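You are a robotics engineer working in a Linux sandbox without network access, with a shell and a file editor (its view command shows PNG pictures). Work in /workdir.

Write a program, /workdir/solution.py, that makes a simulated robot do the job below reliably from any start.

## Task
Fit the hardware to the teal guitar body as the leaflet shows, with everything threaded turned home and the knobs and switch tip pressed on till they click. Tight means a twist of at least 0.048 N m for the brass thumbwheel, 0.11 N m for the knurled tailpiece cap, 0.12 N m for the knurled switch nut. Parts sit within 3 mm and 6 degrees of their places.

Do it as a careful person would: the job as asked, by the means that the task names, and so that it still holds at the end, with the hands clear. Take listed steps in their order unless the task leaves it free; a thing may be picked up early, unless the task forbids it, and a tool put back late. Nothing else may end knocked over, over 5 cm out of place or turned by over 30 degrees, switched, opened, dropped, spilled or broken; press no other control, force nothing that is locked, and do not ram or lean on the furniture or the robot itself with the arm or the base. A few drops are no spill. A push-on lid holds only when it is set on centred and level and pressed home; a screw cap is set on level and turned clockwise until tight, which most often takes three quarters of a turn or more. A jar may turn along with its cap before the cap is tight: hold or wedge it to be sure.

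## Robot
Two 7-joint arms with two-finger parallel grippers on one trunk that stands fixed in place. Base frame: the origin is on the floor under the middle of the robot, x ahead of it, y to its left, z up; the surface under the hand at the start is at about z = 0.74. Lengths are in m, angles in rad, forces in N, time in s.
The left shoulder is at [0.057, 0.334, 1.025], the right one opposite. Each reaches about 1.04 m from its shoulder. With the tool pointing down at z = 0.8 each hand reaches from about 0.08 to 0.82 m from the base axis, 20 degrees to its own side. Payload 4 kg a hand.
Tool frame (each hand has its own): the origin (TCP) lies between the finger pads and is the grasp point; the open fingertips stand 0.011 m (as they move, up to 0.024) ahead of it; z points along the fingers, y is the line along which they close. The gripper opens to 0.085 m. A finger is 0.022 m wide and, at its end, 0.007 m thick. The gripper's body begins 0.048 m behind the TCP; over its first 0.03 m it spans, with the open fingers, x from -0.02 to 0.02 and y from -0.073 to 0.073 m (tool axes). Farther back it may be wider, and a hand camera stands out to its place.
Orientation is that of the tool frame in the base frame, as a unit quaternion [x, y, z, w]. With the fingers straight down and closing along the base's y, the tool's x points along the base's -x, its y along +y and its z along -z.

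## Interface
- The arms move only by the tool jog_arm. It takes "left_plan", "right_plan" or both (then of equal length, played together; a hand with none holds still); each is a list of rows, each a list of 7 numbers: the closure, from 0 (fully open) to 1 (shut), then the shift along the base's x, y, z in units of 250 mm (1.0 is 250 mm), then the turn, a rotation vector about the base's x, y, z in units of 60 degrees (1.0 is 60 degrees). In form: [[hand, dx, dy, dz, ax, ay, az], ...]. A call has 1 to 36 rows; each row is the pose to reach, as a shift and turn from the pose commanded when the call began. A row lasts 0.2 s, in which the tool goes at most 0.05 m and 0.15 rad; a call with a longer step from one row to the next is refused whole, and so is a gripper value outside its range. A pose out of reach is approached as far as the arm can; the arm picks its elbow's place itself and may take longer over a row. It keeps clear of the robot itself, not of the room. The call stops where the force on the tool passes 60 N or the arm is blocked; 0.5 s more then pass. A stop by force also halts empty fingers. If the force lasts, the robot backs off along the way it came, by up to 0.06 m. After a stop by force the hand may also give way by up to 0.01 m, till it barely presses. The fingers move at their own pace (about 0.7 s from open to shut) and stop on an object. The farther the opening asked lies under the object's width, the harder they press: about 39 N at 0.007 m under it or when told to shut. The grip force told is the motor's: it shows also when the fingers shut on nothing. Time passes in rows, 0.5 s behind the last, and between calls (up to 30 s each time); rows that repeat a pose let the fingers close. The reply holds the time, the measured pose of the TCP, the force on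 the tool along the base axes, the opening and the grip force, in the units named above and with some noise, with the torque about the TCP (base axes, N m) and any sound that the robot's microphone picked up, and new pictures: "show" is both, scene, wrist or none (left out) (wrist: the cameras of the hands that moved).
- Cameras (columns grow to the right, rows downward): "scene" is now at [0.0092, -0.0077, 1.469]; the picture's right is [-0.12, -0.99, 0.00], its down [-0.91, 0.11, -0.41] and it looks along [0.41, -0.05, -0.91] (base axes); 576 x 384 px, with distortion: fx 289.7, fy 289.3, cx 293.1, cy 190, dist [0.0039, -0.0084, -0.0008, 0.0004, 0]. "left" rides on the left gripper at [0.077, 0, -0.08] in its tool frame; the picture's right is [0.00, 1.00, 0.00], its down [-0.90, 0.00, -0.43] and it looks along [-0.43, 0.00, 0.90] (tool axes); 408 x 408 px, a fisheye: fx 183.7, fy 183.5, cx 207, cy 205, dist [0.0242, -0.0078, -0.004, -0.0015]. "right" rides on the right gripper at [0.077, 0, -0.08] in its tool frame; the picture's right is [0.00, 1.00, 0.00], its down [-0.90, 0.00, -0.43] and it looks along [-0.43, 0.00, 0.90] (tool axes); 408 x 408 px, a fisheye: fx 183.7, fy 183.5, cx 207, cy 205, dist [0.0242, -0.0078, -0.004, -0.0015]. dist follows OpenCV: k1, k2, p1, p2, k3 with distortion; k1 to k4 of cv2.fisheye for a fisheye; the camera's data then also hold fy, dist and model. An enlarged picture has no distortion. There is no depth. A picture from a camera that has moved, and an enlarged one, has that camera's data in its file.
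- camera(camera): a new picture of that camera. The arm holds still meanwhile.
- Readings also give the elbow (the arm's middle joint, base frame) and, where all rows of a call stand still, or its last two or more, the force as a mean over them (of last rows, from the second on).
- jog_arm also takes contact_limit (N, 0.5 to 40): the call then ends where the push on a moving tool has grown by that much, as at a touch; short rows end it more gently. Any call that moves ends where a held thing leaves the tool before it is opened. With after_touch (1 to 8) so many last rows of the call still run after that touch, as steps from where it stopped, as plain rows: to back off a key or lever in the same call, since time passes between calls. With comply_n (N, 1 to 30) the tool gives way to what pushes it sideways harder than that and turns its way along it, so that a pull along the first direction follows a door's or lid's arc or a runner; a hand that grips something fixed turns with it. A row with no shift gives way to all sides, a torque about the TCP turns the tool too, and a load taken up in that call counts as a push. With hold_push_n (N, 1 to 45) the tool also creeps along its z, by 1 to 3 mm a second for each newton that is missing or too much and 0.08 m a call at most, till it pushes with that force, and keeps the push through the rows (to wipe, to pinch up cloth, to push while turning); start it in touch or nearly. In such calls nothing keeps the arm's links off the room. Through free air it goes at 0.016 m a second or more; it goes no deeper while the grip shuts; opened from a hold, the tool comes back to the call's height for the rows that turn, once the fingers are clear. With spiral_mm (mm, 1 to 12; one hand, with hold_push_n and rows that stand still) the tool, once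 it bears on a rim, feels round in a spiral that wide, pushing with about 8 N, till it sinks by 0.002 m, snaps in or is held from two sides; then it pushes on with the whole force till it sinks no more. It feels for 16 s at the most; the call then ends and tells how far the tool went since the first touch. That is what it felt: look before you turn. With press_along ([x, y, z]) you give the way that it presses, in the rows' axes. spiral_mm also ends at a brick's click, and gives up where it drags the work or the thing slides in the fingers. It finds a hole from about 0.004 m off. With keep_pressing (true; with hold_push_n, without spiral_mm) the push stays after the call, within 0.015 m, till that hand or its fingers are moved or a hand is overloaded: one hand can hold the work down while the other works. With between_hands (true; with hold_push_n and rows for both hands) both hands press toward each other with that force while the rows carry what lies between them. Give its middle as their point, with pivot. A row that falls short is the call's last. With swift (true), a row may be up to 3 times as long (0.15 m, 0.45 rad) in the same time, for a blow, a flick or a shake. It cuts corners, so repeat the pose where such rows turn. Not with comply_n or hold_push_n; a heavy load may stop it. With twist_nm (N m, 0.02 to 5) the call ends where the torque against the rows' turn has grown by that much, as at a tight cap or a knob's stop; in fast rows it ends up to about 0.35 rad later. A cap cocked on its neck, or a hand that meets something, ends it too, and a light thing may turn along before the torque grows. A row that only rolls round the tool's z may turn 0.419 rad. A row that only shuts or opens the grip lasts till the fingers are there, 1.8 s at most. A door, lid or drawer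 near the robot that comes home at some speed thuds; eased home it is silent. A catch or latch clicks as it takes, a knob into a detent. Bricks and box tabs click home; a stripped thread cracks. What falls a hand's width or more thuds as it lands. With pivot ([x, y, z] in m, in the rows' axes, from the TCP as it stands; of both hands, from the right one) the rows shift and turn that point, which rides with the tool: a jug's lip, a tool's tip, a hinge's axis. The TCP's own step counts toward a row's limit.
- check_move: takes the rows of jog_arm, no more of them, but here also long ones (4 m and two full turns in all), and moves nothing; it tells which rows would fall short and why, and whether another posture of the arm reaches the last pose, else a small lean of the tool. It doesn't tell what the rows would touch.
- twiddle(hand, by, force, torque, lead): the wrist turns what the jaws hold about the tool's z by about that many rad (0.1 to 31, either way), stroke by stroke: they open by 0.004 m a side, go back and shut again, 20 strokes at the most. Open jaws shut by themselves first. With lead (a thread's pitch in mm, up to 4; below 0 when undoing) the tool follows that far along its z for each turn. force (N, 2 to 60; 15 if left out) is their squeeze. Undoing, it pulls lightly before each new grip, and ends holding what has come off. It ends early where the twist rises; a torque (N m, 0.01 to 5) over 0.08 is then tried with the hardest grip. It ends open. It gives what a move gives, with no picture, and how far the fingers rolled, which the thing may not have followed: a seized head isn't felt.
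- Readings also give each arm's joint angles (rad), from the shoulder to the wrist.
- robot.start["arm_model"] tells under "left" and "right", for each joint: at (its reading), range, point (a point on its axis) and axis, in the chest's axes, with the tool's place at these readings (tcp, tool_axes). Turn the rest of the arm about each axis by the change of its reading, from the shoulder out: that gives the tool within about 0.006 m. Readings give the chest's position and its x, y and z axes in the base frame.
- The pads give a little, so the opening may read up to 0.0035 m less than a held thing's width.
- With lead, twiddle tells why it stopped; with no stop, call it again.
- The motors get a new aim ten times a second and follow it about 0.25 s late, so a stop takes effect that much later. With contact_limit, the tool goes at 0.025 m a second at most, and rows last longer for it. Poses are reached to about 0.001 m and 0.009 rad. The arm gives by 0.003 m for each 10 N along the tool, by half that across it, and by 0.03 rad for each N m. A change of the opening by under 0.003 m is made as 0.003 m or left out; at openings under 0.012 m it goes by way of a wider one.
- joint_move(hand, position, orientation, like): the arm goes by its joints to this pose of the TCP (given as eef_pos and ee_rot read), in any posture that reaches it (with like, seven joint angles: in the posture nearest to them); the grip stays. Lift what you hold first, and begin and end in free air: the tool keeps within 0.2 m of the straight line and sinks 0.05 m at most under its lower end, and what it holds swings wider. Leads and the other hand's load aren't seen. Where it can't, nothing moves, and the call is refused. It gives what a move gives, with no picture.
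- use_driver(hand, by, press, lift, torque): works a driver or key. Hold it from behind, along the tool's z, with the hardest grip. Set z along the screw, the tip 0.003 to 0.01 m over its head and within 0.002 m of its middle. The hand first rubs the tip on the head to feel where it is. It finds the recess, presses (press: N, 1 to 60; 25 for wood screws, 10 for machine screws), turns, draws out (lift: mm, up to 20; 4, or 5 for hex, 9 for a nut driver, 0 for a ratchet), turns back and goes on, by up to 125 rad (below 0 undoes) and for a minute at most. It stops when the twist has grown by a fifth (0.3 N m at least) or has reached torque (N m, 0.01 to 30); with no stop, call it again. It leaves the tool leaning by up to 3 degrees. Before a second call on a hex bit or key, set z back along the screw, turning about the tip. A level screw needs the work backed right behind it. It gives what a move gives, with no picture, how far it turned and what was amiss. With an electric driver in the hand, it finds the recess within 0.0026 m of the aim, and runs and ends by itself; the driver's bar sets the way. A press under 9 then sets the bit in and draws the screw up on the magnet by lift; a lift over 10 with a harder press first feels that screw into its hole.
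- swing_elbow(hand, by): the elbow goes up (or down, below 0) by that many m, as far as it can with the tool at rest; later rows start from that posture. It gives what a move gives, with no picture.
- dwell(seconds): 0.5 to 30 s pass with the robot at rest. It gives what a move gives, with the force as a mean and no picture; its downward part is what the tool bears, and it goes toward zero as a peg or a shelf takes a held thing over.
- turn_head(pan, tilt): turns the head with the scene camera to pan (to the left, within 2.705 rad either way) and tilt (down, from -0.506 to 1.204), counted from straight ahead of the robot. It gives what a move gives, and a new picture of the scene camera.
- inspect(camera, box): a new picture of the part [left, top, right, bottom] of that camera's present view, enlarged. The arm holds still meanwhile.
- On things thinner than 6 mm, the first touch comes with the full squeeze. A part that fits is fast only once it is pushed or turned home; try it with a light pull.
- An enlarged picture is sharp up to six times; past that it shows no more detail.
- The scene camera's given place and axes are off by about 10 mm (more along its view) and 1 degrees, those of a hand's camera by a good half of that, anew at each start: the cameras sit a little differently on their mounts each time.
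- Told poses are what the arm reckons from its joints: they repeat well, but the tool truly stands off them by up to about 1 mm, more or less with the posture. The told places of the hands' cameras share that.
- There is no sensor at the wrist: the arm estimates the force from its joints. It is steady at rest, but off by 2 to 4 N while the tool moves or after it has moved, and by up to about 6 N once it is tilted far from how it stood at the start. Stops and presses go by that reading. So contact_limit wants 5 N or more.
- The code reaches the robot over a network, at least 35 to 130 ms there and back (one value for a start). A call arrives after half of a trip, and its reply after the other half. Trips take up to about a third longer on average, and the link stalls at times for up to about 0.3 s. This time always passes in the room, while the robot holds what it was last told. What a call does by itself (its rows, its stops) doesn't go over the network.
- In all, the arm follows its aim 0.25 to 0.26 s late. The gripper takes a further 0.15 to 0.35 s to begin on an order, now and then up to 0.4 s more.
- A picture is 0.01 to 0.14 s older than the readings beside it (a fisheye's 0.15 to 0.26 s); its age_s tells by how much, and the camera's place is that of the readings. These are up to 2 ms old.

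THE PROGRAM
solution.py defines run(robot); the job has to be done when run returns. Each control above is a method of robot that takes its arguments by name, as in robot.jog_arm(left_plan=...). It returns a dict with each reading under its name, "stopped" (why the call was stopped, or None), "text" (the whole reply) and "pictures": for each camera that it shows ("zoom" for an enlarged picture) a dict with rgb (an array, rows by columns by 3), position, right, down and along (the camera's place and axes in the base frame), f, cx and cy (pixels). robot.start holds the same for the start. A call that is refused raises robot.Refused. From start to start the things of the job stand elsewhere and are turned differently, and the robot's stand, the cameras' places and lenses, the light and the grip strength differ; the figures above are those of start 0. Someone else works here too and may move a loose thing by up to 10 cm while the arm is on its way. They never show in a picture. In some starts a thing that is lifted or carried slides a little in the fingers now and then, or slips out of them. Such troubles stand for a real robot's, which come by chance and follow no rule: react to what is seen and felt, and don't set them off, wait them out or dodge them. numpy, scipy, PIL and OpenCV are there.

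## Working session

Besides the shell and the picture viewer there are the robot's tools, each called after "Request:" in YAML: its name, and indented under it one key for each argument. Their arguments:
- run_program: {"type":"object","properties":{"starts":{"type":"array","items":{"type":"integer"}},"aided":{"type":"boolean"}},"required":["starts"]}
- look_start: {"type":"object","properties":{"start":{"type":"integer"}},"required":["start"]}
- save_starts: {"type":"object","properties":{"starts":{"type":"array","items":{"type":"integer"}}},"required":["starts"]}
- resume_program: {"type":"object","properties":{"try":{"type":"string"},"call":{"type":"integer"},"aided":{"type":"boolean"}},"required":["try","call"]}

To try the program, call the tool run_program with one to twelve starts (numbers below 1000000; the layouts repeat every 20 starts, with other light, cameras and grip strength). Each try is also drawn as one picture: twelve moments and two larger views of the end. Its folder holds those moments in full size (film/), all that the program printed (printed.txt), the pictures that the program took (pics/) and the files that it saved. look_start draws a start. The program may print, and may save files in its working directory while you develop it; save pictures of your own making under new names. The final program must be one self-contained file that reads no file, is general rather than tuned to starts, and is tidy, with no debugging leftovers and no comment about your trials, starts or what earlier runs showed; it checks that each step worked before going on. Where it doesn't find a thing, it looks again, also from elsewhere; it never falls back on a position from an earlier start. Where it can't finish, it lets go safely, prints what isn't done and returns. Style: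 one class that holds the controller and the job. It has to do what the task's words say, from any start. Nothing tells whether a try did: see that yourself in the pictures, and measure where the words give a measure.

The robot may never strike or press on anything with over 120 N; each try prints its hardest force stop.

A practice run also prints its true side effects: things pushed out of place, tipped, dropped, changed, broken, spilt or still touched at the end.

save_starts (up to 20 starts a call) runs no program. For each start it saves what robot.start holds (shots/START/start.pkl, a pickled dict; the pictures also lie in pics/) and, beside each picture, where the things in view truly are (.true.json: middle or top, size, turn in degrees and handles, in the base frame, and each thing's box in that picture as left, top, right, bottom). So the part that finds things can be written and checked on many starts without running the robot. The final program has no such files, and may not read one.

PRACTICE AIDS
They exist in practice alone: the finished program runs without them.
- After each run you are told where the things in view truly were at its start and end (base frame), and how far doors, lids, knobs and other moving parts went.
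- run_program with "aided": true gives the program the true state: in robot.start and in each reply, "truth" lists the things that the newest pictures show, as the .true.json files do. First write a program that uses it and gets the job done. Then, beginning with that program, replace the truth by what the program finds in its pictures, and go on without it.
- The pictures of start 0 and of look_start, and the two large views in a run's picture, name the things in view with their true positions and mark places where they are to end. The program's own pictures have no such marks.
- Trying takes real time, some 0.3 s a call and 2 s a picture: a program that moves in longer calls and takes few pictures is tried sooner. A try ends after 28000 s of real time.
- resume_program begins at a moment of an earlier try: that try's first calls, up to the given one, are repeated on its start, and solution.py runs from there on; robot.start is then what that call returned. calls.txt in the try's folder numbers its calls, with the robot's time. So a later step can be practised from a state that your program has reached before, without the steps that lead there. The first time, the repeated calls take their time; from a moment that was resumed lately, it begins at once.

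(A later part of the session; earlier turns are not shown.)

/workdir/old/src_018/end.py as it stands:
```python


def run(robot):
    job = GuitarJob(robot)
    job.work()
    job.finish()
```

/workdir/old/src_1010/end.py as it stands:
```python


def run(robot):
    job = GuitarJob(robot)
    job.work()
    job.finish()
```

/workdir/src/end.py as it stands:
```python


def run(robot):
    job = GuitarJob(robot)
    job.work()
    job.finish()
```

```bash
cd /workdir && ls && wc -l src/*.py && cat build.sh
```

```text
__pycache__
build.sh
dev.py
devbase.py
devtail.py
ed.py
exp1.py
exp2.py
exp3.py
exp4.py
exp5.py
exp6.py
exp7.py
found
lg.sh
lib0.py
m_body.py
m_body2.py
m_body3.py
m_fing.py
m_outline.py
m_parts.py
m_posts.py
m_shapes2.py
mock0.py
mont.py
offl.py
old
par0.pkl
par1.pkl
par2.pkl
par3.pkl
pics
runs
seed.py
shots
solution.py
src
start0
stats.py
strips.py
t_col.py
t_crop.py
t_find.py
t_leaf.py
t_ortho.py
truth.pkl
   238 src/core.py
     6 src/end.py
   265 src/find.py
   145 src/fit.py
   179 src/grasp.py
   315 src/job.py
   345 src/motion.py
   237 src/see.py
   167 src/shapes.py
  1897 total
#!/bin/bash
# build.sh [extra files appended after devtail]  |  build.sh final
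cd /workdir
F="src/core.py src/shapes.py src/fit.py src/find.py src/motion.py src/see.py src/grasp.py src/job.py"
if [ "$1" = final ]; then cat $F src/end.py | grep -v -E '^\s*self\.(note|show|note_reply)\(' > solution.py; else cat $F devtail.py "${@:-src/end.py}" > solution.py; fi
python3 -m py_compile solution.py
```

```bash
cd /workdir && cat src/job.py
```

```text
    # ------------------------------------------------------------ setting in place

    def place_of(self, seat):
        """A seat's pose on the bench. A ring goes round its pickup wherever in the cavity that sits."""
        place = self.body @ seat.pose
        if seat.kind is RING:
            for under in self.seats:
                if under.part and under.kind in (BLACK, SILVER) and (under.pose[:2, 3] == seat.pose[:2, 3]).all():
                    turn = wrap(heading((inverse(place) @ under.part.pose)[:3, 0]), math.pi)
                    place = placed(place @ spin(z=turn), (*middle_of(under.kind, under.part.pose)[:2], place[2, 3]))
        return place

    def laid_on(self, seat):
        """Where a part comes to rest when it is only laid on its seat."""
        return shift(z=seat.rest - seat.pose[2, 3]) @ self.place_of(seat)

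    def plan_entry(self, hand, seat, in_hand, span, angles=None):
        """The tool's pose when it lets a part go on its seat, turned to leave the hand most room."""
        skin, laid, options = gripper_skin(span), self.laid_on(seat), []
        for angle in angles or np.arange(0, 2 * math.pi, math.pi / 12 if seat.kind.round else math.pi):
            tool = laid @ spin(z=angle) @ inverse(in_hand)
            above = max(self.body[2, 3] + 0.5 - apply(tool, skin)[:, 2].min(), 0)
            if above < max(seat.entry - seat.rest - 2, 0.5) and tool[2, 2] < -0.85:
                options.append(Record(tool=shift(z=above) @ tool, widths=(span + 8, span), angle=angle,
                                      foot=seat.rest + above, cost=0))
        return self.choose(hand, options)

    def sight_seat(self, views, seat, search, carried=()):
        """Brings the body's pose, and that of a pickup in the seat, up to date. Tells whether the views bear it out."""
        spot = seat.pose[:3, 3]
        body, fit = self.fit_body(views, spot, 60, search, carried)
        self.note("target", apply(body, spot) - apply(self.body, spot), math.degrees(turn_of(body @ inverse(self.body))[2]), "fit", fit)
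        self.show("target", views[-2:], [(BODY, body)])
        if fit < 0.4 or support([sight(views[-1], BODY, body, others=[*carried, *self.fitted()])], {"thing": body}) < 0.25:
            return False
        self.move_body(body)
        for under in self.seats:
            if seat.kind is RING and under.part and under.kind in (BLACK, SILVER) and (under.pose[:2, 3] == spot[:2]).all():
                under.part.pose, fit = fit_part(under.kind, under.part.pose, views, LEVEL, others=[(BODY, body), *carried])
                self.note("pickup", twist_of(inverse(self.body @ under.pose) @ under.part.pose), fit)
        return True

    def mouth_of(self, seat):
        """The corners of the space through which a part goes onto its seat."""
        a, b = seat.kind.half
        return apply(self.body @ shift(*seat.pose[:2, 3]), list(itertools.product((-a, a), (-b, b), (0, seat.entry))))

    def view_seat(self, hand, seat, part):
        """Close views of a seat from the hand, still empty, turned as it will bring the part."""
        grasp, entry = self.plan_grasp(hand, part), None
        if grasp and grasp.direct:
            entry = self.plan_entry(hand, seat, inverse(grasp.tool) @ part.pose, grasp.widths[1])
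        self.open_to(hand, FULL_OPEN)
        for attempt in range(2):
            if attempt:
                self.refind_body(hand)
            mouth = self.mouth_of(seat)
            views = self.views_round(hand, mouth, split_yaw(entry.tool)[0] if entry else easy_yaw(hand, mouth[0]), 10)
            if self.sight_seat(views, seat, 5):
                return views
        raise Setback(f"the place for the {seat.kind.name} wasn't made out")

    def line_up(self, hand, seat, views):
        """Brings the held part over its seat, with both in one picture. Gives the plan for lowering it."""
        part, kind = self.held[hand], seat.kind
        top = max([seat.entry] + [s.z[-1] for s in FITTINGS if norm(s.at - seat.pose[:2, 3]) < 3])
        for _ in range(4):
            entry = self.plan_entry(hand, seat, part.in_hand, part.span)
            if entry is None:
                break
            self.carry(hand, shift(z=top + 9 - entry.foot) @ entry.tool)
            view = self.look(hand, np.vstack([self.mouth_of(seat), outline_of(kind, self.tool(hand) @ part.in_hand)]), 8)
            if self.fit_held(hand, view) < 2.5:
                if not self.sight_seat(views + [view], seat, 0, [(kind.solids, view.tool @ part.in_hand)]):
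                    raise Setback("the body has moved")
                entry = self.plan_entry(hand, seat, part.in_hand, part.span, [entry.angle])
                if entry:
                    return entry
        raise Setback(f"the {kind.name} can't go on as it is held")

    def circle(self, hand, radius):
        """Rubs the held part round on what it stands on, so that it can slip in."""
        centre = self.aim[hand]
        rows = [shift(radius * min(i / 3, 1) * math.cos(i * 0.7), radius * min(i / 3, 1) * math.sin(i * 0.7), -3) @ centre for i in range(12)]
        self.jog(hand, rows + [shift(z=-3) @ centre, shift(z=-1) @ centre])

    def insert(self, hand, seat, entry):
        """Lowers the held part onto its seat, feeling round for the way in where it catches, and lets it go."""
        part, kind, clicks = self.held[hand], seat.kind, self.clicks
        self.move(hand, shift(z=seat.entry + 3 - entry.foot) @ entry.tool, pace=0.15)
        self.note("over entry", twist_of(inverse(entry.tool) @ self.tool(hand)) * [1, 1, 1, 57, 57, 57], "yaw", split_yaw(entry.tool)[0])
        shallow, threaded = seat.entry - entry.foot < 2, bool(seat.twist and kind.flips)
        for radius in (0, 1.2, 2.0, 2.8, 3.6):
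            if radius:
                self.circle(hand, radius)
            self.feel(hand, placed(self.aim[hand], (*self.aim[hand][:2, 3], entry.tool[2, 3] - 2 - 2.5 * threaded)), 1.8, 1)
            foot = entry.foot + self.tool(hand)[2, 3] - entry.tool[2, 3]
            self.note("lowered", radius, "foot", foot, "wanted", entry.foot, self.tool(hand)[:2, 3] - entry.tool[:2, 3], self.state[hand + "_ft_force"], self.width(hand))
            entered = foot < (entry.foot + 1.5 if shallow else seat.entry - 1.3)
            if entered and (radius or (foot < entry.foot + 1.8 and not shallow)):
                break
        if not entered or not self.holding(hand):
            raise Setback(f"the {kind.name} didn't go on")
        if threaded and foot < seat.rest - 2.4:
            part.in_hand, part.sided = righted(kind, part.in_hand), True
            raise Setback(f"the {kind.name} slides over its thread and must be turned over")
        if kind is TIP:
            start = self.aim[hand]
            self.jog(hand, [shift(z=z) @ start for z in np.linspace(0, seat.pose[2, 3] - 8 - foot, 8)])
            self.note("pushed", entry.foot + self.tool(hand)[2, 3] - entry.tool[2, 3], self.state[hand + "_ft_force"], self.clicks - clicks)
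            self.jog(hand, [placed(start, (*start[:2, 3], self.tool(hand)[2, 3]))])
        self.let_go(hand)
        self.lay(seat, part, entry.angle)
        seat.felt = seat.pressed and self.clicks > clicks
        seat.fast |= seat.felt

    def lay(self, seat, part, angle=0.0):
        """Takes a part to lie on its seat."""
        part.pose, part.sided = self.laid_on(seat) @ spin(z=angle), False
        seat.part, seat.fast, seat.felt = part, seat.rest == seat.pose[2, 3], False

    def unseat(self, seat, why):
        """Takes a part to be loose again."""
        seat.part.misses += 1
        seat.part = None
        raise Setback(f"the {seat.kind.name} {why}")

    # ------------------------------------------------------------ making fast

    def screw(self, hand, seat):
        """Turns a threaded part down in long light strokes, then tightens it till the wrist feels the twist."""
        part, span = seat.part, seat.kind.span
        spot = (*part.pose[:2, 3], self.body[2, 3] + seat.tips + tip_reach(span))
        centre = upright(spot, easy_yaw(hand, spot))
        self.open_to(hand, span + 8)
        self.travel(hand, self.raised(hand, centre, 3, 2))
        centre = centre @ spin(z=-SIDE[hand] * self.state[hand + "_joint angles"][6])
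        self.move(hand, placed(centre, self.aim[hand][:3, 3]))
        if self.feel(hand, centre, 4) > 2:
            raise Setback(f"the fingers didn't get round the {seat.kind.name}")
        loose, light = self.closure[hand], 1 - (span - 3.5) / FULL_OPEN
        rolls = [(a, 0, loose) for a in 0.385 * np.arange(1, 8)] + [(2.695, 0, light), (2.695, -1, light)]
        rolls += [(a, -1, light) for a in 0.385 * np.arange(6, -8, -1)] + [(-2.695, -1, loose), (-2.695, 0, loose)]
        rolls += [(a, 0, loose) for a in 0.385 * np.arange(-6, 1)]
        for _ in range(5 if part.misses == 0 or part.pose[2, 3] > self.body[2, 3] + seat.rest - 1 else 0):
            start = self.aim[hand]
            stopped = self.jog(hand, [start @ shift(z=-down) @ spin(z=-a) for a, down, _ in rolls], [grip for *_, grip in rolls])
            self.note("strokes", stopped, self.tool(hand)[:3, 3] - centre[:3, 3], self.state[hand + "_joint angles"][6], self.state[hand + "_ft_force"])
            if stopped:
                raise Setback(f"turning the {seat.kind.name} was stopped: {stopped}")
        part.pose = placed(part.pose, (*part.pose[:2, 3], self.body[2, 3] + seat.pose[2, 3]))
        stops = 0
        for _ in range(6):
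            stopped = self.act("twiddle", hand=hand, by=8.0, force=15, torque=seat.twist, lead=0.3) or ""
            self.aim[hand] = self.tool(hand)
            stops = stops + 1 if "twist" in stopped else 0
            if stops == 2:
                break
        self.open_to(hand, span + 9)
        self.back_off(hand, 35)
        if stops < 2:
            raise Setback(f"the {seat.kind.name} didn't come tight")
        seat.felt = True

    def press(self, hand, seat):
        """Pushes a knob or the tip on with the shut fingertips till it clicks."""
        part = seat.part
        spot = (*part.pose[:2, 3], self.body[2, 3] + seat.pose[2, 3] + seat.kind.height + tip_reach(0))
        home = upright(spot, split_yaw(self.aim[hand])[0])
        self.travel(hand, self.raised(hand, home, 6, 12))
        self.grip(hand, 0)
        clicks = self.clicks
        short = self.feel(hand, shift(z=-3.2) @ home, 2, 1)
        self.note("touched top", self.tool(hand)[2, 3] - home[2, 3], short)
        if short < 0.8:
            self.lose(part)
            self.unseat(seat, "has come off")
        for depth in (11, 4, 4, 4, 4, 4):
            stopped = self.jog(hand, [shift(z=-min(2.5 * i, depth)) @ self.aim[hand] for i in range(1, depth // 2 + 2)])
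            self.note("pressed", self.tool(hand)[2, 3] - home[2, 3], self.state[hand + "_ft_force"], self.clicks - clicks, stopped)
            if stopped or self.clicks > clicks or self.state[hand + "_ft_force"][2] > 40:
                break
        sunk = self.tool(hand)[2, 3] < home[2, 3] - 0.3
        self.back_off(hand, 55)
        self.open_to(hand, 40)
        seat.felt = self.clicks > clicks
        if not seat.felt and not sunk:
            raise Setback(f"the {seat.kind.name} didn't click")

    def misplacement(self, kind, T, place):
        """How far off a place a part is, as a share of what is allowed."""
        off = inverse(place) @ righted(kind, T)
        turned = 0 if kind.round else wrap(heading(off[:3, 0]), math.pi)
        return max(norm(middle_of(kind, off) - UP * kind.height / 2) / 3, math.degrees(math.hypot(tilt_of(off), turned)) / 6)

    def check(self, hand, seat):
        """Looks whether a part sits in its place. One that doesn't counts as loose again."""
        part, kind = seat.part, seat.kind
        place = seat.pose if seat.fast else shift(*seat.pose[:2, 3], seat.rest)
        part.pose = placed(part.pose, (*part.pose[:2, 3], self.body[2, 3] + place[2, 3]))
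        outline, yaw = outline_of(kind, part.pose), split_yaw(self.aim[hand])[0]
        self.open_to(hand, max(kind.span + 14, 40))
        self.station(hand, middle_of(kind, part.pose) + apply(spin(z=yaw), (45, 0, 160)), yaw)
        views = [self.look(hand, outline, 12)]
        others = [([BODY[0]] + RECESSES, self.body)] + self.fitted(seat)
        pose, fit = fit_part(kind, part.pose, views, LEVEL, others=others)
        self.note("checked", twist_of(inverse(self.body @ place) @ pose)[:3], self.misplacement(kind, pose, self.body @ place), "fit", fit, "colour", off_colour(kind, colour_of(kind, pose, views)))
        self.show("check", views, [(kind.solids, pose)])
        if fit < 0.72 or self.misplacement(kind, pose, self.body @ place) > 0.6:
            views += self.views_round(hand, outline, yaw, 25)
            body, body_fit = self.fit_body(views, seat.pose[:3, 3], 80, 4)
            if body_fit > 0.5:
                self.move_body(body)
            pose, fit = settle(kind, part.pose, views, [self.body[2, 3] + place[2, 3]], others)
            self.note("checked again", twist_of(inverse(self.body @ place) @ pose) * [1, 1, 1, 57, 57, 57], self.misplacement(kind, pose, self.body @ place), "fit", fit, body_fit)
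            self.show("recheck", views, [(kind.solids, pose)])
        if seat.felt:
            return
        if fit < 0.62:
            self.lose(part)
            self.unseat(seat, "isn't in its place")
        part.pose = pose
        if self.misplacement(kind, pose, self.body @ place) > 0.9:
            self.unseat(seat, "doesn't sit right")

    # ------------------------------------------------------------ the job

    def recover(self, hand):
        """Brings a hand out of a setback: clear of the work, with nothing between its fingers."""
        self.rest(1.5)
        part = self.held[hand]
        if part and not self.holding(hand):
            part.last_pose, part.sided, self.held[hand] = self.tool(hand) @ part.in_hand, False, None
            self.dropped = part
        if self.held[hand] is None:
            self.grip(hand, max(self.width(hand) + 6, part.span + 4 if part else 0))
        if self.headroom([apply(self.tool(hand), self.bulk(hand))], [10]).min() < 12 or part:
            self.back_off(hand)
        if self.held[hand]:
            self.unwind(hand)
            self.set_down(hand)

    def next_part(self, hand, kind):
        """A loose part of that kind: first one that has gone astray, else the easiest to take."""
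        loose = [p for p in self.loose() if p.kind is kind]
        astray = [p for p in loose if p.last_pose is not None]
        known = [p for p in loose if p.pose is not None]
        part = min(astray or known or loose, key=lambda p: p.misses + (0 if p.pose is None else tilt_of(p.pose)))
        if part.pose is None:
            self.search(hand, part)
        return part

    def fit(self, hand, seat):
        """Takes a seat as far on toward done as it goes."""
        part, self.dropped = self.dropped, None
        if part and part.kind is seat.kind and norm((part.last_pose - self.place_of(seat))[:2, 3]) < 15:
            self.lay(seat, part)
            self.check(hand, seat)
        if seat.part is None:
            part = self.next_part(hand, seat.kind)
            views = self.view_seat(hand, seat, part) if tilt_of(part.pose) < 0.8 else None
            if not self.pick(hand, part) or views is None:
                return self.set_down(hand)
            self.insert(hand, seat, self.line_up(hand, seat, views))
        if not seat.fast:
            (self.press if seat.pressed else self.screw)(hand, seat)
            seat.fast = True
        self.check(hand, seat)
        seat.done = True

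    def persist(self, hand, step, done, attempts):
        """Repeats a step till it is done, recovering from each setback."""
        shaken = False
        for _ in range(attempts):
            try:
                if shaken:
                    self.recover(hand)
                shaken = False
                self.take_turn(hand)
                step()
            except (Setback, ValueError, cv2.error) as setback:
                print(f"Setback: {setback}.")
                self.note("SETBACK", setback, "" if isinstance(setback, Setback) else traceback.format_exc())
                shaken = True
            if not shaken and done():
                return True
        return False

    def get_ready(self, hand):
        if hand == HANDS[0]:
            self.find_body(hand)
        self.calibrate(hand)
        if not self.fixtures:
            self.station(hand, (*(self.body[:2, 3] + (40, 0)), self.table + 380), lean=-0.8)
            self.fixtures += find_leaflet(self.look(hand), self.body, self.table)
        self.take_stock(hand)

    def work(self):
        for hand in HANDS:
            if not self.persist(hand, lambda: self.get_ready(hand), lambda: True, 3):
                return
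        for seat in self.seats:
            hand = seat.kind.hand
            self.note("=====", seat.kind.name, self.seats.index(seat))
            if not self.persist(hand, lambda: self.fit(hand, seat), lambda: seat.done, 16):
                self.persist(hand, lambda: self.recover(hand), lambda: True, 2)
                return

    def finish(self):
        """Takes both hands clear and tells what is left undone."""
        for hand in sorted(self.working):
            self.persist(hand, lambda: self.park(hand), lambda: True, 3)
        undone = [seat.kind.name for seat in self.seats if not seat.done]
        print("Not done: " + ", ".join(undone) + "." if undone else "All parts are fitted.")
```

```bash
cd /workdir && cat src/core.py src/shapes.py
```

```text
import itertools
import math

import cv2
import numpy as np
from scipy.spatial.transform import Rotation


class Record:
    def __init__(self, **fields):
        vars(self).update(fields)


# ---------------------------------------------------------------- poses (4x4, mm and rad)

UP = np.array([0.0, 0.0, 1.0])


def pose(p=(0, 0, 0), turn=(0, 0, 0)):
    T = np.eye(4)
    T[:3, :3] = cv2.Rodrigues(np.array(turn, float))[0]
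    T[:3, 3] = p
    return T


def shift(x=0.0, y=0.0, z=0.0):
    return pose((x, y, z))


def spin(x=0.0, y=0.0, z=0.0):
    return pose(turn=(x, y, z))


def inverse(T):
    return np.linalg.inv(T)


def apply(T, points):
    return np.asarray(points, float) @ T[:3, :3].T + T[:3, 3]


def turn_of(T):
    return Rotation.from_matrix(T[:3, :3]).as_rotvec()


def twist_of(T):
    return np.r_[T[:3, 3], turn_of(T)]


def placed(T, p):
    out = T.copy()
    out[:3, 3] = p
    return out


def between(A, B, share):
    return placed(pose(turn=share * turn_of(B @ inverse(A))) @ A, A[:3, 3] + share * (B[:3, 3] - A[:3, 3]))


def heading(v):
    return math.atan2(v[1], v[0])


def wrap(angle, period=2 * math.pi):
    return (angle + period / 2) % period - period / 2


def norm(v):
    return float(np.linalg.norm(v))


def unit(v):
    return v / max(norm(v), 1e-9)


# ---------------------------------------------------------------- solids and their edges

def solid(profile, at=(0, 0), core=(0, 0), hollow=False, rims=None, sides=True, knurled=False):
    """A rectangle of half sizes `core`, widened by the radii of `profile`: (radius, height) pairs.

    `rims` lists the profile's corners that show as edges even inside its outline (all of them if left out).
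    """
    profile = np.array(profile, float)
    return Record(at=np.array(at, float), core=np.array(core, float), r=profile[:, 0], z=profile[:, 1],
                  hollow=hollow, rims=range(len(profile)) if rims is None else rims, sides=sides, knurled=knurled)


def inside(solids, points, margin=0.0):
    """Which points lie in the solids grown by `margin`; hollow ones cut into those before them."""
    x, y, z = points[..., 0], points[..., 1], points[..., 2]
    hit = np.zeros(x.shape, bool)
    for s in solids:
        grow = -margin if s.hollow else margin
        ends = abs(margin) if s.hollow and margin < 0 else grow
        dx, dy = np.abs(x - s.at[0]) - s.core[0], np.abs(y - s.at[1]) - s.core[1]
        out = np.hypot(np.maximum(dx, 0), np.maximum(dy, 0)) + np.minimum(np.maximum(dx, dy), 0)
        here = (z >= s.z[0] - ends) & (z <= s.z[-1] + ends) & (out <= np.interp(z, s.z, s.r) + grow)
        hit = hit & ~here if s.hollow else hit | here
    return hit


def rim_samples(s, k, step):
    """Points and tangents round the k-th corner of a solid's profile."""
    r, (a, b) = s.r[k], s.core
    count = max(int(r * math.pi / 2 / step + 0.5), 0 if a or b else 3)
    points, tangents = [], []
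    for q, (sx, sy) in enumerate(((1, 1), (-1, 1), (-1, -1), (1, -1))):
        t = (q + (np.arange(count) + 0.5) / max(count, 1)) * math.pi / 2
        points.append(np.c_[sx * a + r * np.cos(t), sy * b + r * np.sin(t)])
        tangents.append(np.c_[-np.sin(t), np.cos(t)])
        half = b if q % 2 else a
        n = int(2 * half / step + 0.5)
        t = ((np.arange(n) + 0.5) / max(n, 1) * 2 - 1) * half
        edge = np.full(n, sx * (a + r) if q % 2 else sy * (b + r))
        points.append(np.c_[edge, t] if q % 2 else np.c_[t, edge])
        tangents.append(np.tile((0.0, 1.0) if q % 2 else (1.0, 0.0), (n, 1)))
    points, tangents = np.vstack(points) + s.at, np.vstack(tangents)
    return np.c_[points, np.full(len(points), s.z[k])], np.c_[tangents, np.zeros(len(points))]


def side_samples(s, eye, step):
    """Points and tangents along the two outlines that a solid's wall shows from `eye`."""
    points, tangents = [np.zeros((0, 3))], [np.zeros((0, 3))]
    for r0, z0, r1, z1 in zip(s.r, s.z, s.r[1:], s.z[1:]):
        n = int((z1 - z0) / step + 0.3)
        for sign in (1, -1) if n else ():
            corner = s.at
            for _ in range(2):
                d = eye[:2] - corner
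                cos = (r0 + (r1 - r0) / (z1 - z0) * (eye[2] - z0)) / max(norm(d), 1e-6)
                angle = heading(d) + sign * math.acos(min(1.0, max(-1.0, cos)))
                out = np.array([math.cos(angle), math.sin(angle)])
                corner = s.at + np.sign(out) * s.core
            if abs(cos) < 0.9:
                a, b = np.r_[corner + r0 * out, z0], np.r_[corner + r1 * out, z1]
                points.append(a + np.outer((np.arange(n) + 0.5) / n, b - a))
                tangents.append(np.tile((b - a) / norm(b - a), (n, 1)))
    return np.vstack(points), np.vstack(tangents)


def horizon_samples(s, k, eye, step):
    """The stretch of a rim that lies on the solid's outline as seen from `eye`."""
    points, tangents = rim_samples(s, k, step)
    ray = eye - points
    out = ray[:, 0] * tangents[:, 1] - ray[:, 1] * tangents[:, 0]
    r, z = np.r_[-1, s.r, -1], np.r_[s.z[0], s.z, s.z[-1]]
    below, above = (out * (z[i + 1] - z[i]) > ray[:, 2] * (r[i + 1] - r[i]) for i in (k, k + 1))
    return points[below != above], tangents[below != above]


def knurl_samples(s, eye, step):
    """A few of the ridges on a knurled wall that faces `eye`."""
    angles = heading(eye) + np.array([-0.7, -0.25, 0.25, 0.7] if math.hypot(*eye[:2]) > 1.3 * abs(eye[2]) else [])
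    points = [(s.r[0] * math.cos(a), s.r[0] * math.sin(a), z) for a in angles for z in np.arange(s.z[0] + 2, s.z[-1] - 1, step)]
    return np.reshape(points, (-1, 3)), np.tile(UP, (len(points), 1))


def all_edges(solids, eye, step):
    pieces = [rim_samples(s, k, step) for s in solids for k in s.rims]
    for s in solids:
        if s.sides and not s.hollow:
            pieces += [horizon_samples(s, k, eye, step) for k in range(len(s.z)) if k not in s.rims]
            pieces += [side_samples(s, eye, step)] + ([knurl_samples(s, eye, step)] if s.knurled else [])
    return np.vstack([p for p, _ in pieces]), np.vstack([t for _, t in pieces])


def hidden(solids, points, eye, margin=-0.15):
    """Which points have one of the solids between them and `eye`."""
    ray = eye - points
    ray /= np.linalg.norm(ray, axis=1, keepdims=True)
    steps = np.r_[0.6, np.arange(1.2, 20, 1.4), np.geomspace(21, 110, 8)]
    return inside(solids, points[:, None] + ray[:, None] * steps[:, None], margin).any(axis=1)


# ---------------------------------------------------------------- pictures

def camera_pose(picture):
    axes = np.column_stack([picture[k] for k in ("right", "down", "along")])
    u, _, vt = np.linalg.svd(axes)
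    T = np.eye(4)
    T[:3, :3], T[:3, 3] = u @ vt, 1000 * np.array(picture["position"])
    return T


def project(lens, points):
    """Pixels of points given in the camera's frame."""
    x, y, z = points[..., 0], points[..., 1], points[..., 2]
    if lens.dist is None:
        scale = 1 / np.maximum(z, 1.0)
    else:
        r = np.maximum(np.hypot(x, y), 1e-9)
        t = np.arctan2(r, z)
        scale = t * (1 + sum(k * t ** (2 * i + 2) for i, k in enumerate(lens.dist))) / r
    return np.stack([lens.cx + lens.fx * x * scale, lens.cy + lens.fy * y * scale], axis=-1)


def lens_of(picture):
    fisheye = picture.get("model") == "fisheye"
    return Record(fx=picture["f"], fy=picture.get("fy", picture["f"]), cx=picture["cx"], cy=picture["cy"],
                  dist=list(picture["dist"]) if fisheye else None, size=picture["rgb"].shape[1::-1])


def prepare(rgb):
    """The picture smoothed and brought to a common brightness, and the gradient that its grain gives."""
    image = cv2.GaussianBlur(rgb.astype(np.float32), (0, 0), 0.8)
    image *= 130 / max(float(np.percentile(image.max(axis=2), 60)), 60.0)
    slope = np.linalg.norm(image[1:-1, 2:] - image[1:-1, :-2], axis=2) / 2
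    return image, float(np.percentile(slope, 40))


def sample(image, pixels):
    flat = pixels.reshape(len(pixels), -1, 2).astype(np.float32)
    values = cv2.remap(image, flat, None, cv2.INTER_LINEAR, borderMode=cv2.BORDER_REPLICATE)
    return values.reshape(pixels.shape[:-1] + image.shape[2:])


def in_frame(lens, pixels, border=2):
    return ((pixels >= border) & (pixels <= np.array(lens.size) - 1 - border)).all(axis=-1)


def edge_strength(view, pixels, normals, reach):
    """How clearly (0 to 1) an edge crosses each normal at every whole pixel within `reach`."""
    along = normals[:, ::-1] * (1, -1)
    across = np.arange(-reach - 2, reach + 3)
    taps = np.linspace(-2.4, 2.4, 5)
    grid = (pixels[:, None, None] + across[:, None, None] * normals[:, None, None]
            + taps[:, None] * along[:, None, None])
    colours = sample(view.image, grid)
    slope = (colours[:, 2:] - colours[:, :-2]) / 2
    level = np.linalg.norm(slope.mean(axis=2), axis=-1)
    aslant = np.linalg.norm(colours[:, 1:-1, -1] - colours[:, 1:-1, 0], axis=-1) / 4.8
    peak = (level[:, 1:-1] >= level[:, :-2]) & (level[:, 1:-1] > level[:, 2:])
    bend = np.minimum(level[:, :-2] - 2 * level[:, 1:-1] + level[:, 2:], -1e-6)
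    offset = across[2:-2] + np.clip((level[:, :-2] - level[:, 2:]) / (2 * bend), -0.5, 0.5)
    clear = np.maximum(level - 0.7 * aslant - 0.6 * view.grain, 0)[:, 1:-1]
    return peak * clear / (clear + 2.0 + view.grain), offset


# ---------------------------------------------------------------- what the things look like (mm)

def block(a, b, corner, z0, z1, **options):
    return solid([(corner, z0), (corner, z1)], core=(a - corner, b - corner), **options)


def drum(r, z0, z1, **options):
    return solid([(r, z0), (r, z1)], **options)


def pin(r, z0, z1, at):
    return solid([(r, z0), (r, z1 - 1), (r - 1, z1)], at=at, rims=[1, 2])


def poles(r, z):
    return [drum(r, z - 0.1, z, at=(10.2 * i - 25.5, y), rims=[1], sides=False) for i in range(6) for y in (9.5, -9.5)]


def kind(name, hand, solids, half, height, tone, wall, span, bite, usual=(0,), fallen=(), rights=30, flips=False, bonus=0.0):
    """A sort of part: z is its way up, x its length; `flips` if it looks the same upside down.

    The pads take it by a `wall` (from and to which height), `span` apart and best `bite` deep. It rests at some
    `usual` tilts and at others once `fallen`; let go at a tilt under `rights` it stands up. `bonus` favours it over
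    plainer shapes in a search.
    """
    return Record(name=name, hand=hand, solids=solids, half=half, height=height, tone=tone, wall=wall, span=span, bite=bite,
                  usual=usual, rests=usual + fallen, rights=rights, flips=flips, bonus=bonus, round=half[0] == half[1])


TIPPED = 30
TONES = {"grey": ((0.28, 0.6), (0.85, 1.12), (0.75, 1.15)), "metal": ((0.22, 2), (0.75, 1.15), (0.42, 1.2)),
         "silver": ((0.45, 2), (0.75, 1.15), (0.42, 1.2)), "black": ((0, 0.27), (0.75, 1.2), (0.55, 1.3)),
         "cream": ((0.35, 2), (0.8, 1.08), (0.5, 0.92)), "brass": ((0.35, 2), (0.7, 1.05), (0.25, 0.8)),
         "amber": ((0.35, 2), (0.4, 0.78), (0, 0.27))}
PAD = kind("foam pad", "right", [block(32.9, 16.8, 0.5, 0, 11.8)], (33, 17), 12, "grey", (0, 11.8), 33.6, 6.8, fallen=(90,), rights=45, flips=True)
SILVER = kind("silver pickup", "right", [block(34.7, 18.8, 3, 0, 27.5)] + poles(2.45, 27.7),
              (35, 19), 28, "silver", (0, 27.5), 37.6, 9, fallen=(90, 180, 270), rights=40, bonus=0.15)
BLACK = kind("black pickup", "right", [block(34.9, 18.9, 3, 0, 24.1)]
             + [block(34.9, 9.15, 9.15, 24.1, 27.3, at=(0, y), rims=[1]) for y in (9.5, -9.5)] + poles(2.35, 27.8),
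             (35, 19), 28, "black", (0, 24.1), 37.8, 6.1, fallen=(90, 180, 270), rights=40, bonus=0.1)
RING = kind("pickup ring", "right", [block(43.8, 23.3, 3, 0, 8.9), block(35.7, 19.7, 2, 0, 8.9, hollow=True)],
            (44, 23.5), 9, "cream", (0, 8.9), 46.6, 7.4, rights=50, flips=True, bonus=0.15)
WHEEL = kind("thumbwheel", "left", [drum(8.8, 0, 5), drum(2.65, 0, 5, hollow=True)],
             (9, 9), 5, "brass", (0, 5), 17.6, 5.5, fallen=(90, 180), rights=45, flips=True)
BRIDGE = kind("saddle bridge", "left", [block(43.8, 6.75, 0.3, 0, 8.8), block(30, 4, 0.3, 8.8, 10, rims=[1])]
              + [drum(3.15, 0, 8.8, at=(x, 0), hollow=True) for x in (37, -37)],
              (44, 7), 10, "metal", (0, 8.8), 13.5, 7.3, (0, 90), (180, 270), rights=42, bonus=0.08)
BAR = kind("tailpiece", "left", [block(50.7, 8.85, 0.3, 0, 13.7)] + [drum(4.6, 0, 13.7, at=(x, 0), hollow=True) for x in (41, -41)],
           (51, 9), 14, "metal", (0, 13.7), 17.7, 11.7, (0, 90), rights=42, flips=True)
CAP = kind("tailpiece cap", "left", [drum(7.85, 0, 13.8, knurled=True), drum(4.1, 0, 10, hollow=True, rims=[0])],
           (8, 8), 14, "metal", (0, 13.8), 15.7, 11.8, (0, TIPPED, 90, 180), rights=36)
JACK = kind("jack plate", "left", [solid([(8.1, 0), (9.6, 1.3), (9.6, 19.5)], rims=[1]),
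                                   solid([(16, 19.5), (16, 20.3), (15, 21.6)], rims=[2]), drum(7.5, 21.6, 24.1),
                                   drum(4.6, 24.1, 25.4, rims=[1]), drum(3.2, 10, 25.4, hollow=True, rims=[1])],
            (16, 16), 25.4, "metal", (19.5, 21), 32, 4, (0, 71), rights=12, bonus=0.15)
WASHER = kind("switch washer", "right", [drum(15, 0, 2), drum(6.4, 0, 2, hollow=True)],
              (15, 15), 2, "cream", (0, 2), 30, 4.5, rights=50, flips=True)
NUT = kind("switch nut", "right", [drum(9.7, 0, 6), drum(6.3, 0, 6, hollow=True)],
           (10, 10), 6, "metal", (0, 6), 19.4, 5.8, fallen=(90, 180), rights=45, flips=True)
KNOB = [solid([(11.3, 0), (11.9, 0.6), (11.55, 14), (10.2, 16.2)], rims=[0, 3]), drum(5.8, 16.2, 16.6, rims=[1], sides=False),
        drum(3.1, 0, 12, hollow=True, rims=[0])]
AMBER, VOLUME = (kind(tone + " knob", "left", KNOB, (11.8, 11.8), 16.6, tone, (0.6, 14), 23.5, 11, (0, TIPPED, 90, 180), rights=35, bonus=0.08)
                 for tone in ("amber", "black"))
TIP = kind("switch tip", "right", [solid([(3.8, 0), (5, 4.2), (5, 13.9), (3.8, 17.2)], rims=[0, 3]), drum(2.1, 0, 10, hollow=True, rims=[0])],
           (5, 5), 17.2, "cream", (4.2, 13.9), 10, 9.9, (0, 90, 180), rights=11)

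# The body's frame lies in its face: x across, y toward the tail.
BODY_HEIGHT = 44.0
CAVITY_DEPTH = 26.0
BRIDGE_CAVITY, NECK_CAVITY = (0, 29.3), (0, -56.7)
POSTS, STUDS = [(37, 81.3), (-37, 81.3)], [(41, 129.3), (-41, 129.3)]
POTS = [(-114, 133.3), (-118, 85.3), (-104, 38.3), (-90, -8.7)]
SWITCH, JACK_HOLE = (-92, -60.7), (-72, 173.3)
FITTINGS = (
    [s for at in POSTS for s in (drum(5.2, 0, 2.5, at=at, rims=[1], sides=False), pin(2.45, 2.5, 19, at))]
    + [s for at in STUDS for s in (drum(7, 0, 3, at=at, rims=[1], sides=False), pin(3.95, 3, 25, at))]
    + [s for at in POTS for s in (drum(5.5, 0, 2, at=at, rims=[], sides=False), pin(2.95, 2, 16, at))]
    + [solid([(5.95, 0), (5.95, 7.2), (5.3, 7.9)], at=SWITCH, rims=[0, 2]), drum(3.4, 7.9, 13.4, at=SWITCH, rims=[1]),
       pin(1.95, 13.4, 26, SWITCH)])
RECESSES = (
    [block(36, 20, 3, -CAVITY_DEPTH, 0, at=at, hollow=True, rims=[1]) for at in (BRIDGE_CAVITY, NECK_CAVITY)]
    + [block(28, 37, 3, -15.7, 0, at=(0, -135), hollow=True, rims=[]),
       drum(10.3, -25, 0, at=JACK_HOLE, hollow=True, rims=[1])]
    + [drum(2.1, -15.8, -15.7, at=(x, y), hollow=True, rims=[1]) for x in (18, -18) for y in (-110.7, -152.7)])
BODY = [block(110, 190, 1, -BODY_HEIGHT, 0, rims=[], sides=False)] + RECESSES + FITTINGS
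OUTLINE = np.array([(x, y, 0.0) for x, y in (
    (-86, 206), (-118, 186), (-138, 166), (-153, 136), (-158, 105), (-154, 71), (-132, 6), (-126, -48), (-131, -119),
    (-124, -148), (-112, -158), (-100, -156), (-74, -128), (-62, -125), (-48, -131), (-40, -146), (-34, -171), (33, -172),
    (43, -156), (58, -160), (69, -172), (78, -200), (92, -219), (108, -212), (119, -198), (128, -170), (128, -142),
    (110, -70), (108, -44), (114, -16), (144, 39), (156, 74), (158, 112), (148, 148), (120, 182), (88, 204), (44, 216),
    (0, 220), (-55, 214))])


def beyond_rim(body, point):
    """How far outside the body's outline a point lies."""
    return -cv2.pointPolygonTest(np.float32(OUTLINE[:, :2]), tuple(apply(inverse(body), (*point[:2], 0))[:2]), True)


BOARD_HEIGHT, STAND_HEIGHT = 8.0, 7.0
BOARD = [block(160, 100, 0.5, 0, BOARD_HEIGHT, rims=[1], sides=False)]
LEAFLET = [block(153, 211, 0.5, -3, 0, at=(153, 0), rims=[1], sides=False)]
LEAFLET_LEAN = spin(y=-math.pi / 3)
RAG_HEIGHT = 130.0
CAMERA_BOX = (30, -25, -130), (105, 25, -68)
WRIST_BOX = (-48, -48, -360), (48, 48, -200)
CABINET = [block(500, 150, 1, 0, 330, at=(0, -450))]


def tip_reach(width):
    """How far the fingertips stand ahead of the TCP."""
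    return math.sqrt(59.2 ** 2 - (width / 2 - 4.9) ** 2) - 33.4


def gripper_boxes(width):
    """The hand as boxes in the tool's frame: their low and high corners."""
    y, z = width / 2, tip_reach(width)
    half = [((-11, y, z - 37.5), (11, y + 6.7, z)), ((-7, y + 6, z - 38), (7, y + 11, z - 3)),
            ((-7, y + 6, z - 38), (7, y + 15, z - 9)), ((-14, y + 1, z - 60), (14, y + 19, z - 36)),
            ((-20, y + 1, -60), (20, y + 33, z - 42)), ((-20, 0, -90), (20, max(y + 33, 64), -48))]
    boxes = half + [((lo[0], -hi[1], lo[2]), (hi[0], -lo[1], hi[2])) for lo, hi in half]
    return np.array(boxes + [((-40, -44, -200), (40, 44, -80))], float)


def finger_edges(width):
    """Points and tangents on the edges of the pads that a hand's own camera sees."""
    tip = tip_reach(width)
    back, lines = tip - 37.5, []
    for side in (1, -1):
        face, seam, outer = (side * (width / 2 + y) for y in (0.05, 1.65, 6.65))
        lines += [((11, seam, back), (11, seam, tip - 5), 14), ((11, outer, back), (11, outer, tip - 5), 14),
                  ((-11, face, back), (-11, face, tip - 5), 14), ((11, face, back), (11, outer, back), 6),
                  ((-6, face, tip), (6, face, tip), 8), ((9.6, face, tip - 1.4), (9.6, outer, tip - 1.4), 6),
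                  ((-11, face, back), (-11, seam, back), 2), ((11, face, back), (-11, face, back), 8)]
    points = np.vstack([a + np.outer((np.arange(n) + 0.5) / n, np.subtract(b, a)) for a, b, n in lines])
    tangents = np.vstack([np.tile(np.subtract(b, a) / norm(np.subtract(b, a)), (n, 1)) for a, b, n in lines])
    return points, tangents


def gripper_skin(width):
    """Points all over the hand, its camera and the wrist, in the tool's frame."""
    points = []
    for low, high in [*gripper_boxes(width), CAMERA_BOX, WRIST_BOX]:
        counts = np.ceil(np.subtract(high, low) / (4 if high[2] > -10 else 9 if high[2] > -150 else 24)).astype(int) + 1
        grid = np.stack(np.meshgrid(*map(np.linspace, low, high, counts)), axis=-1).reshape(-1, 3)
        points.append(grid[((grid == low) | (grid == high)).any(axis=1)])
    return np.vstack(points)


def seat(kind, at, home, entry, rest=None, tips=None, twist=None):
    """A part's place on the body, with the heights of its foot: `home`, at the `entry`, and at `rest` when only laid on.

    One that doesn't get home by itself is pressed on, or turned with the fingertips at `tips` up to a `twist` (N m).
    """
    return Record(kind=kind, pose=shift(*at, home), entry=entry, rest=home if rest is None else rest, tips=tips, twist=twist,
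                  pressed=rest is not None and twist is None, part=None, fast=False, felt=False, done=False)


def leaflet_steps():
    return ([seat(PAD, at, -CAVITY_DEPTH, 0) for at in (BRIDGE_CAVITY, NECK_CAVITY)]
            + [seat(BLACK, BRIDGE_CAVITY, -14, 0), seat(SILVER, NECK_CAVITY, -14, 0)]
            + [seat(RING, at, 0, 13) for at in (BRIDGE_CAVITY, NECK_CAVITY)]
            + [seat(WHEEL, at, 3, 19, 6.7, 2.5, 0.09) for at in POSTS]
            + [seat(BAR, (0, STUDS[0][1]), 3, 25), seat(BRIDGE, (0, POSTS[0][1]), 8, 19)]
            + [seat(CAP, at, 17.3, 25, 22.7, 19.5, 0.15) for at in STUDS]
            + [seat(JACK, JACK_HOLE, -19.5, 0), seat(WASHER, SWITCH, 0, 8), seat(NUT, SWITCH, 2, 8, 7.4, 3.8, 0.165)]
            + [seat(kind, at, 3.2, 16, 4.3) for kind, at in zip((AMBER, AMBER, VOLUME, VOLUME), POTS)]
            + [seat(TIP, SWITCH, 14.2, 26, 21.5)])
```

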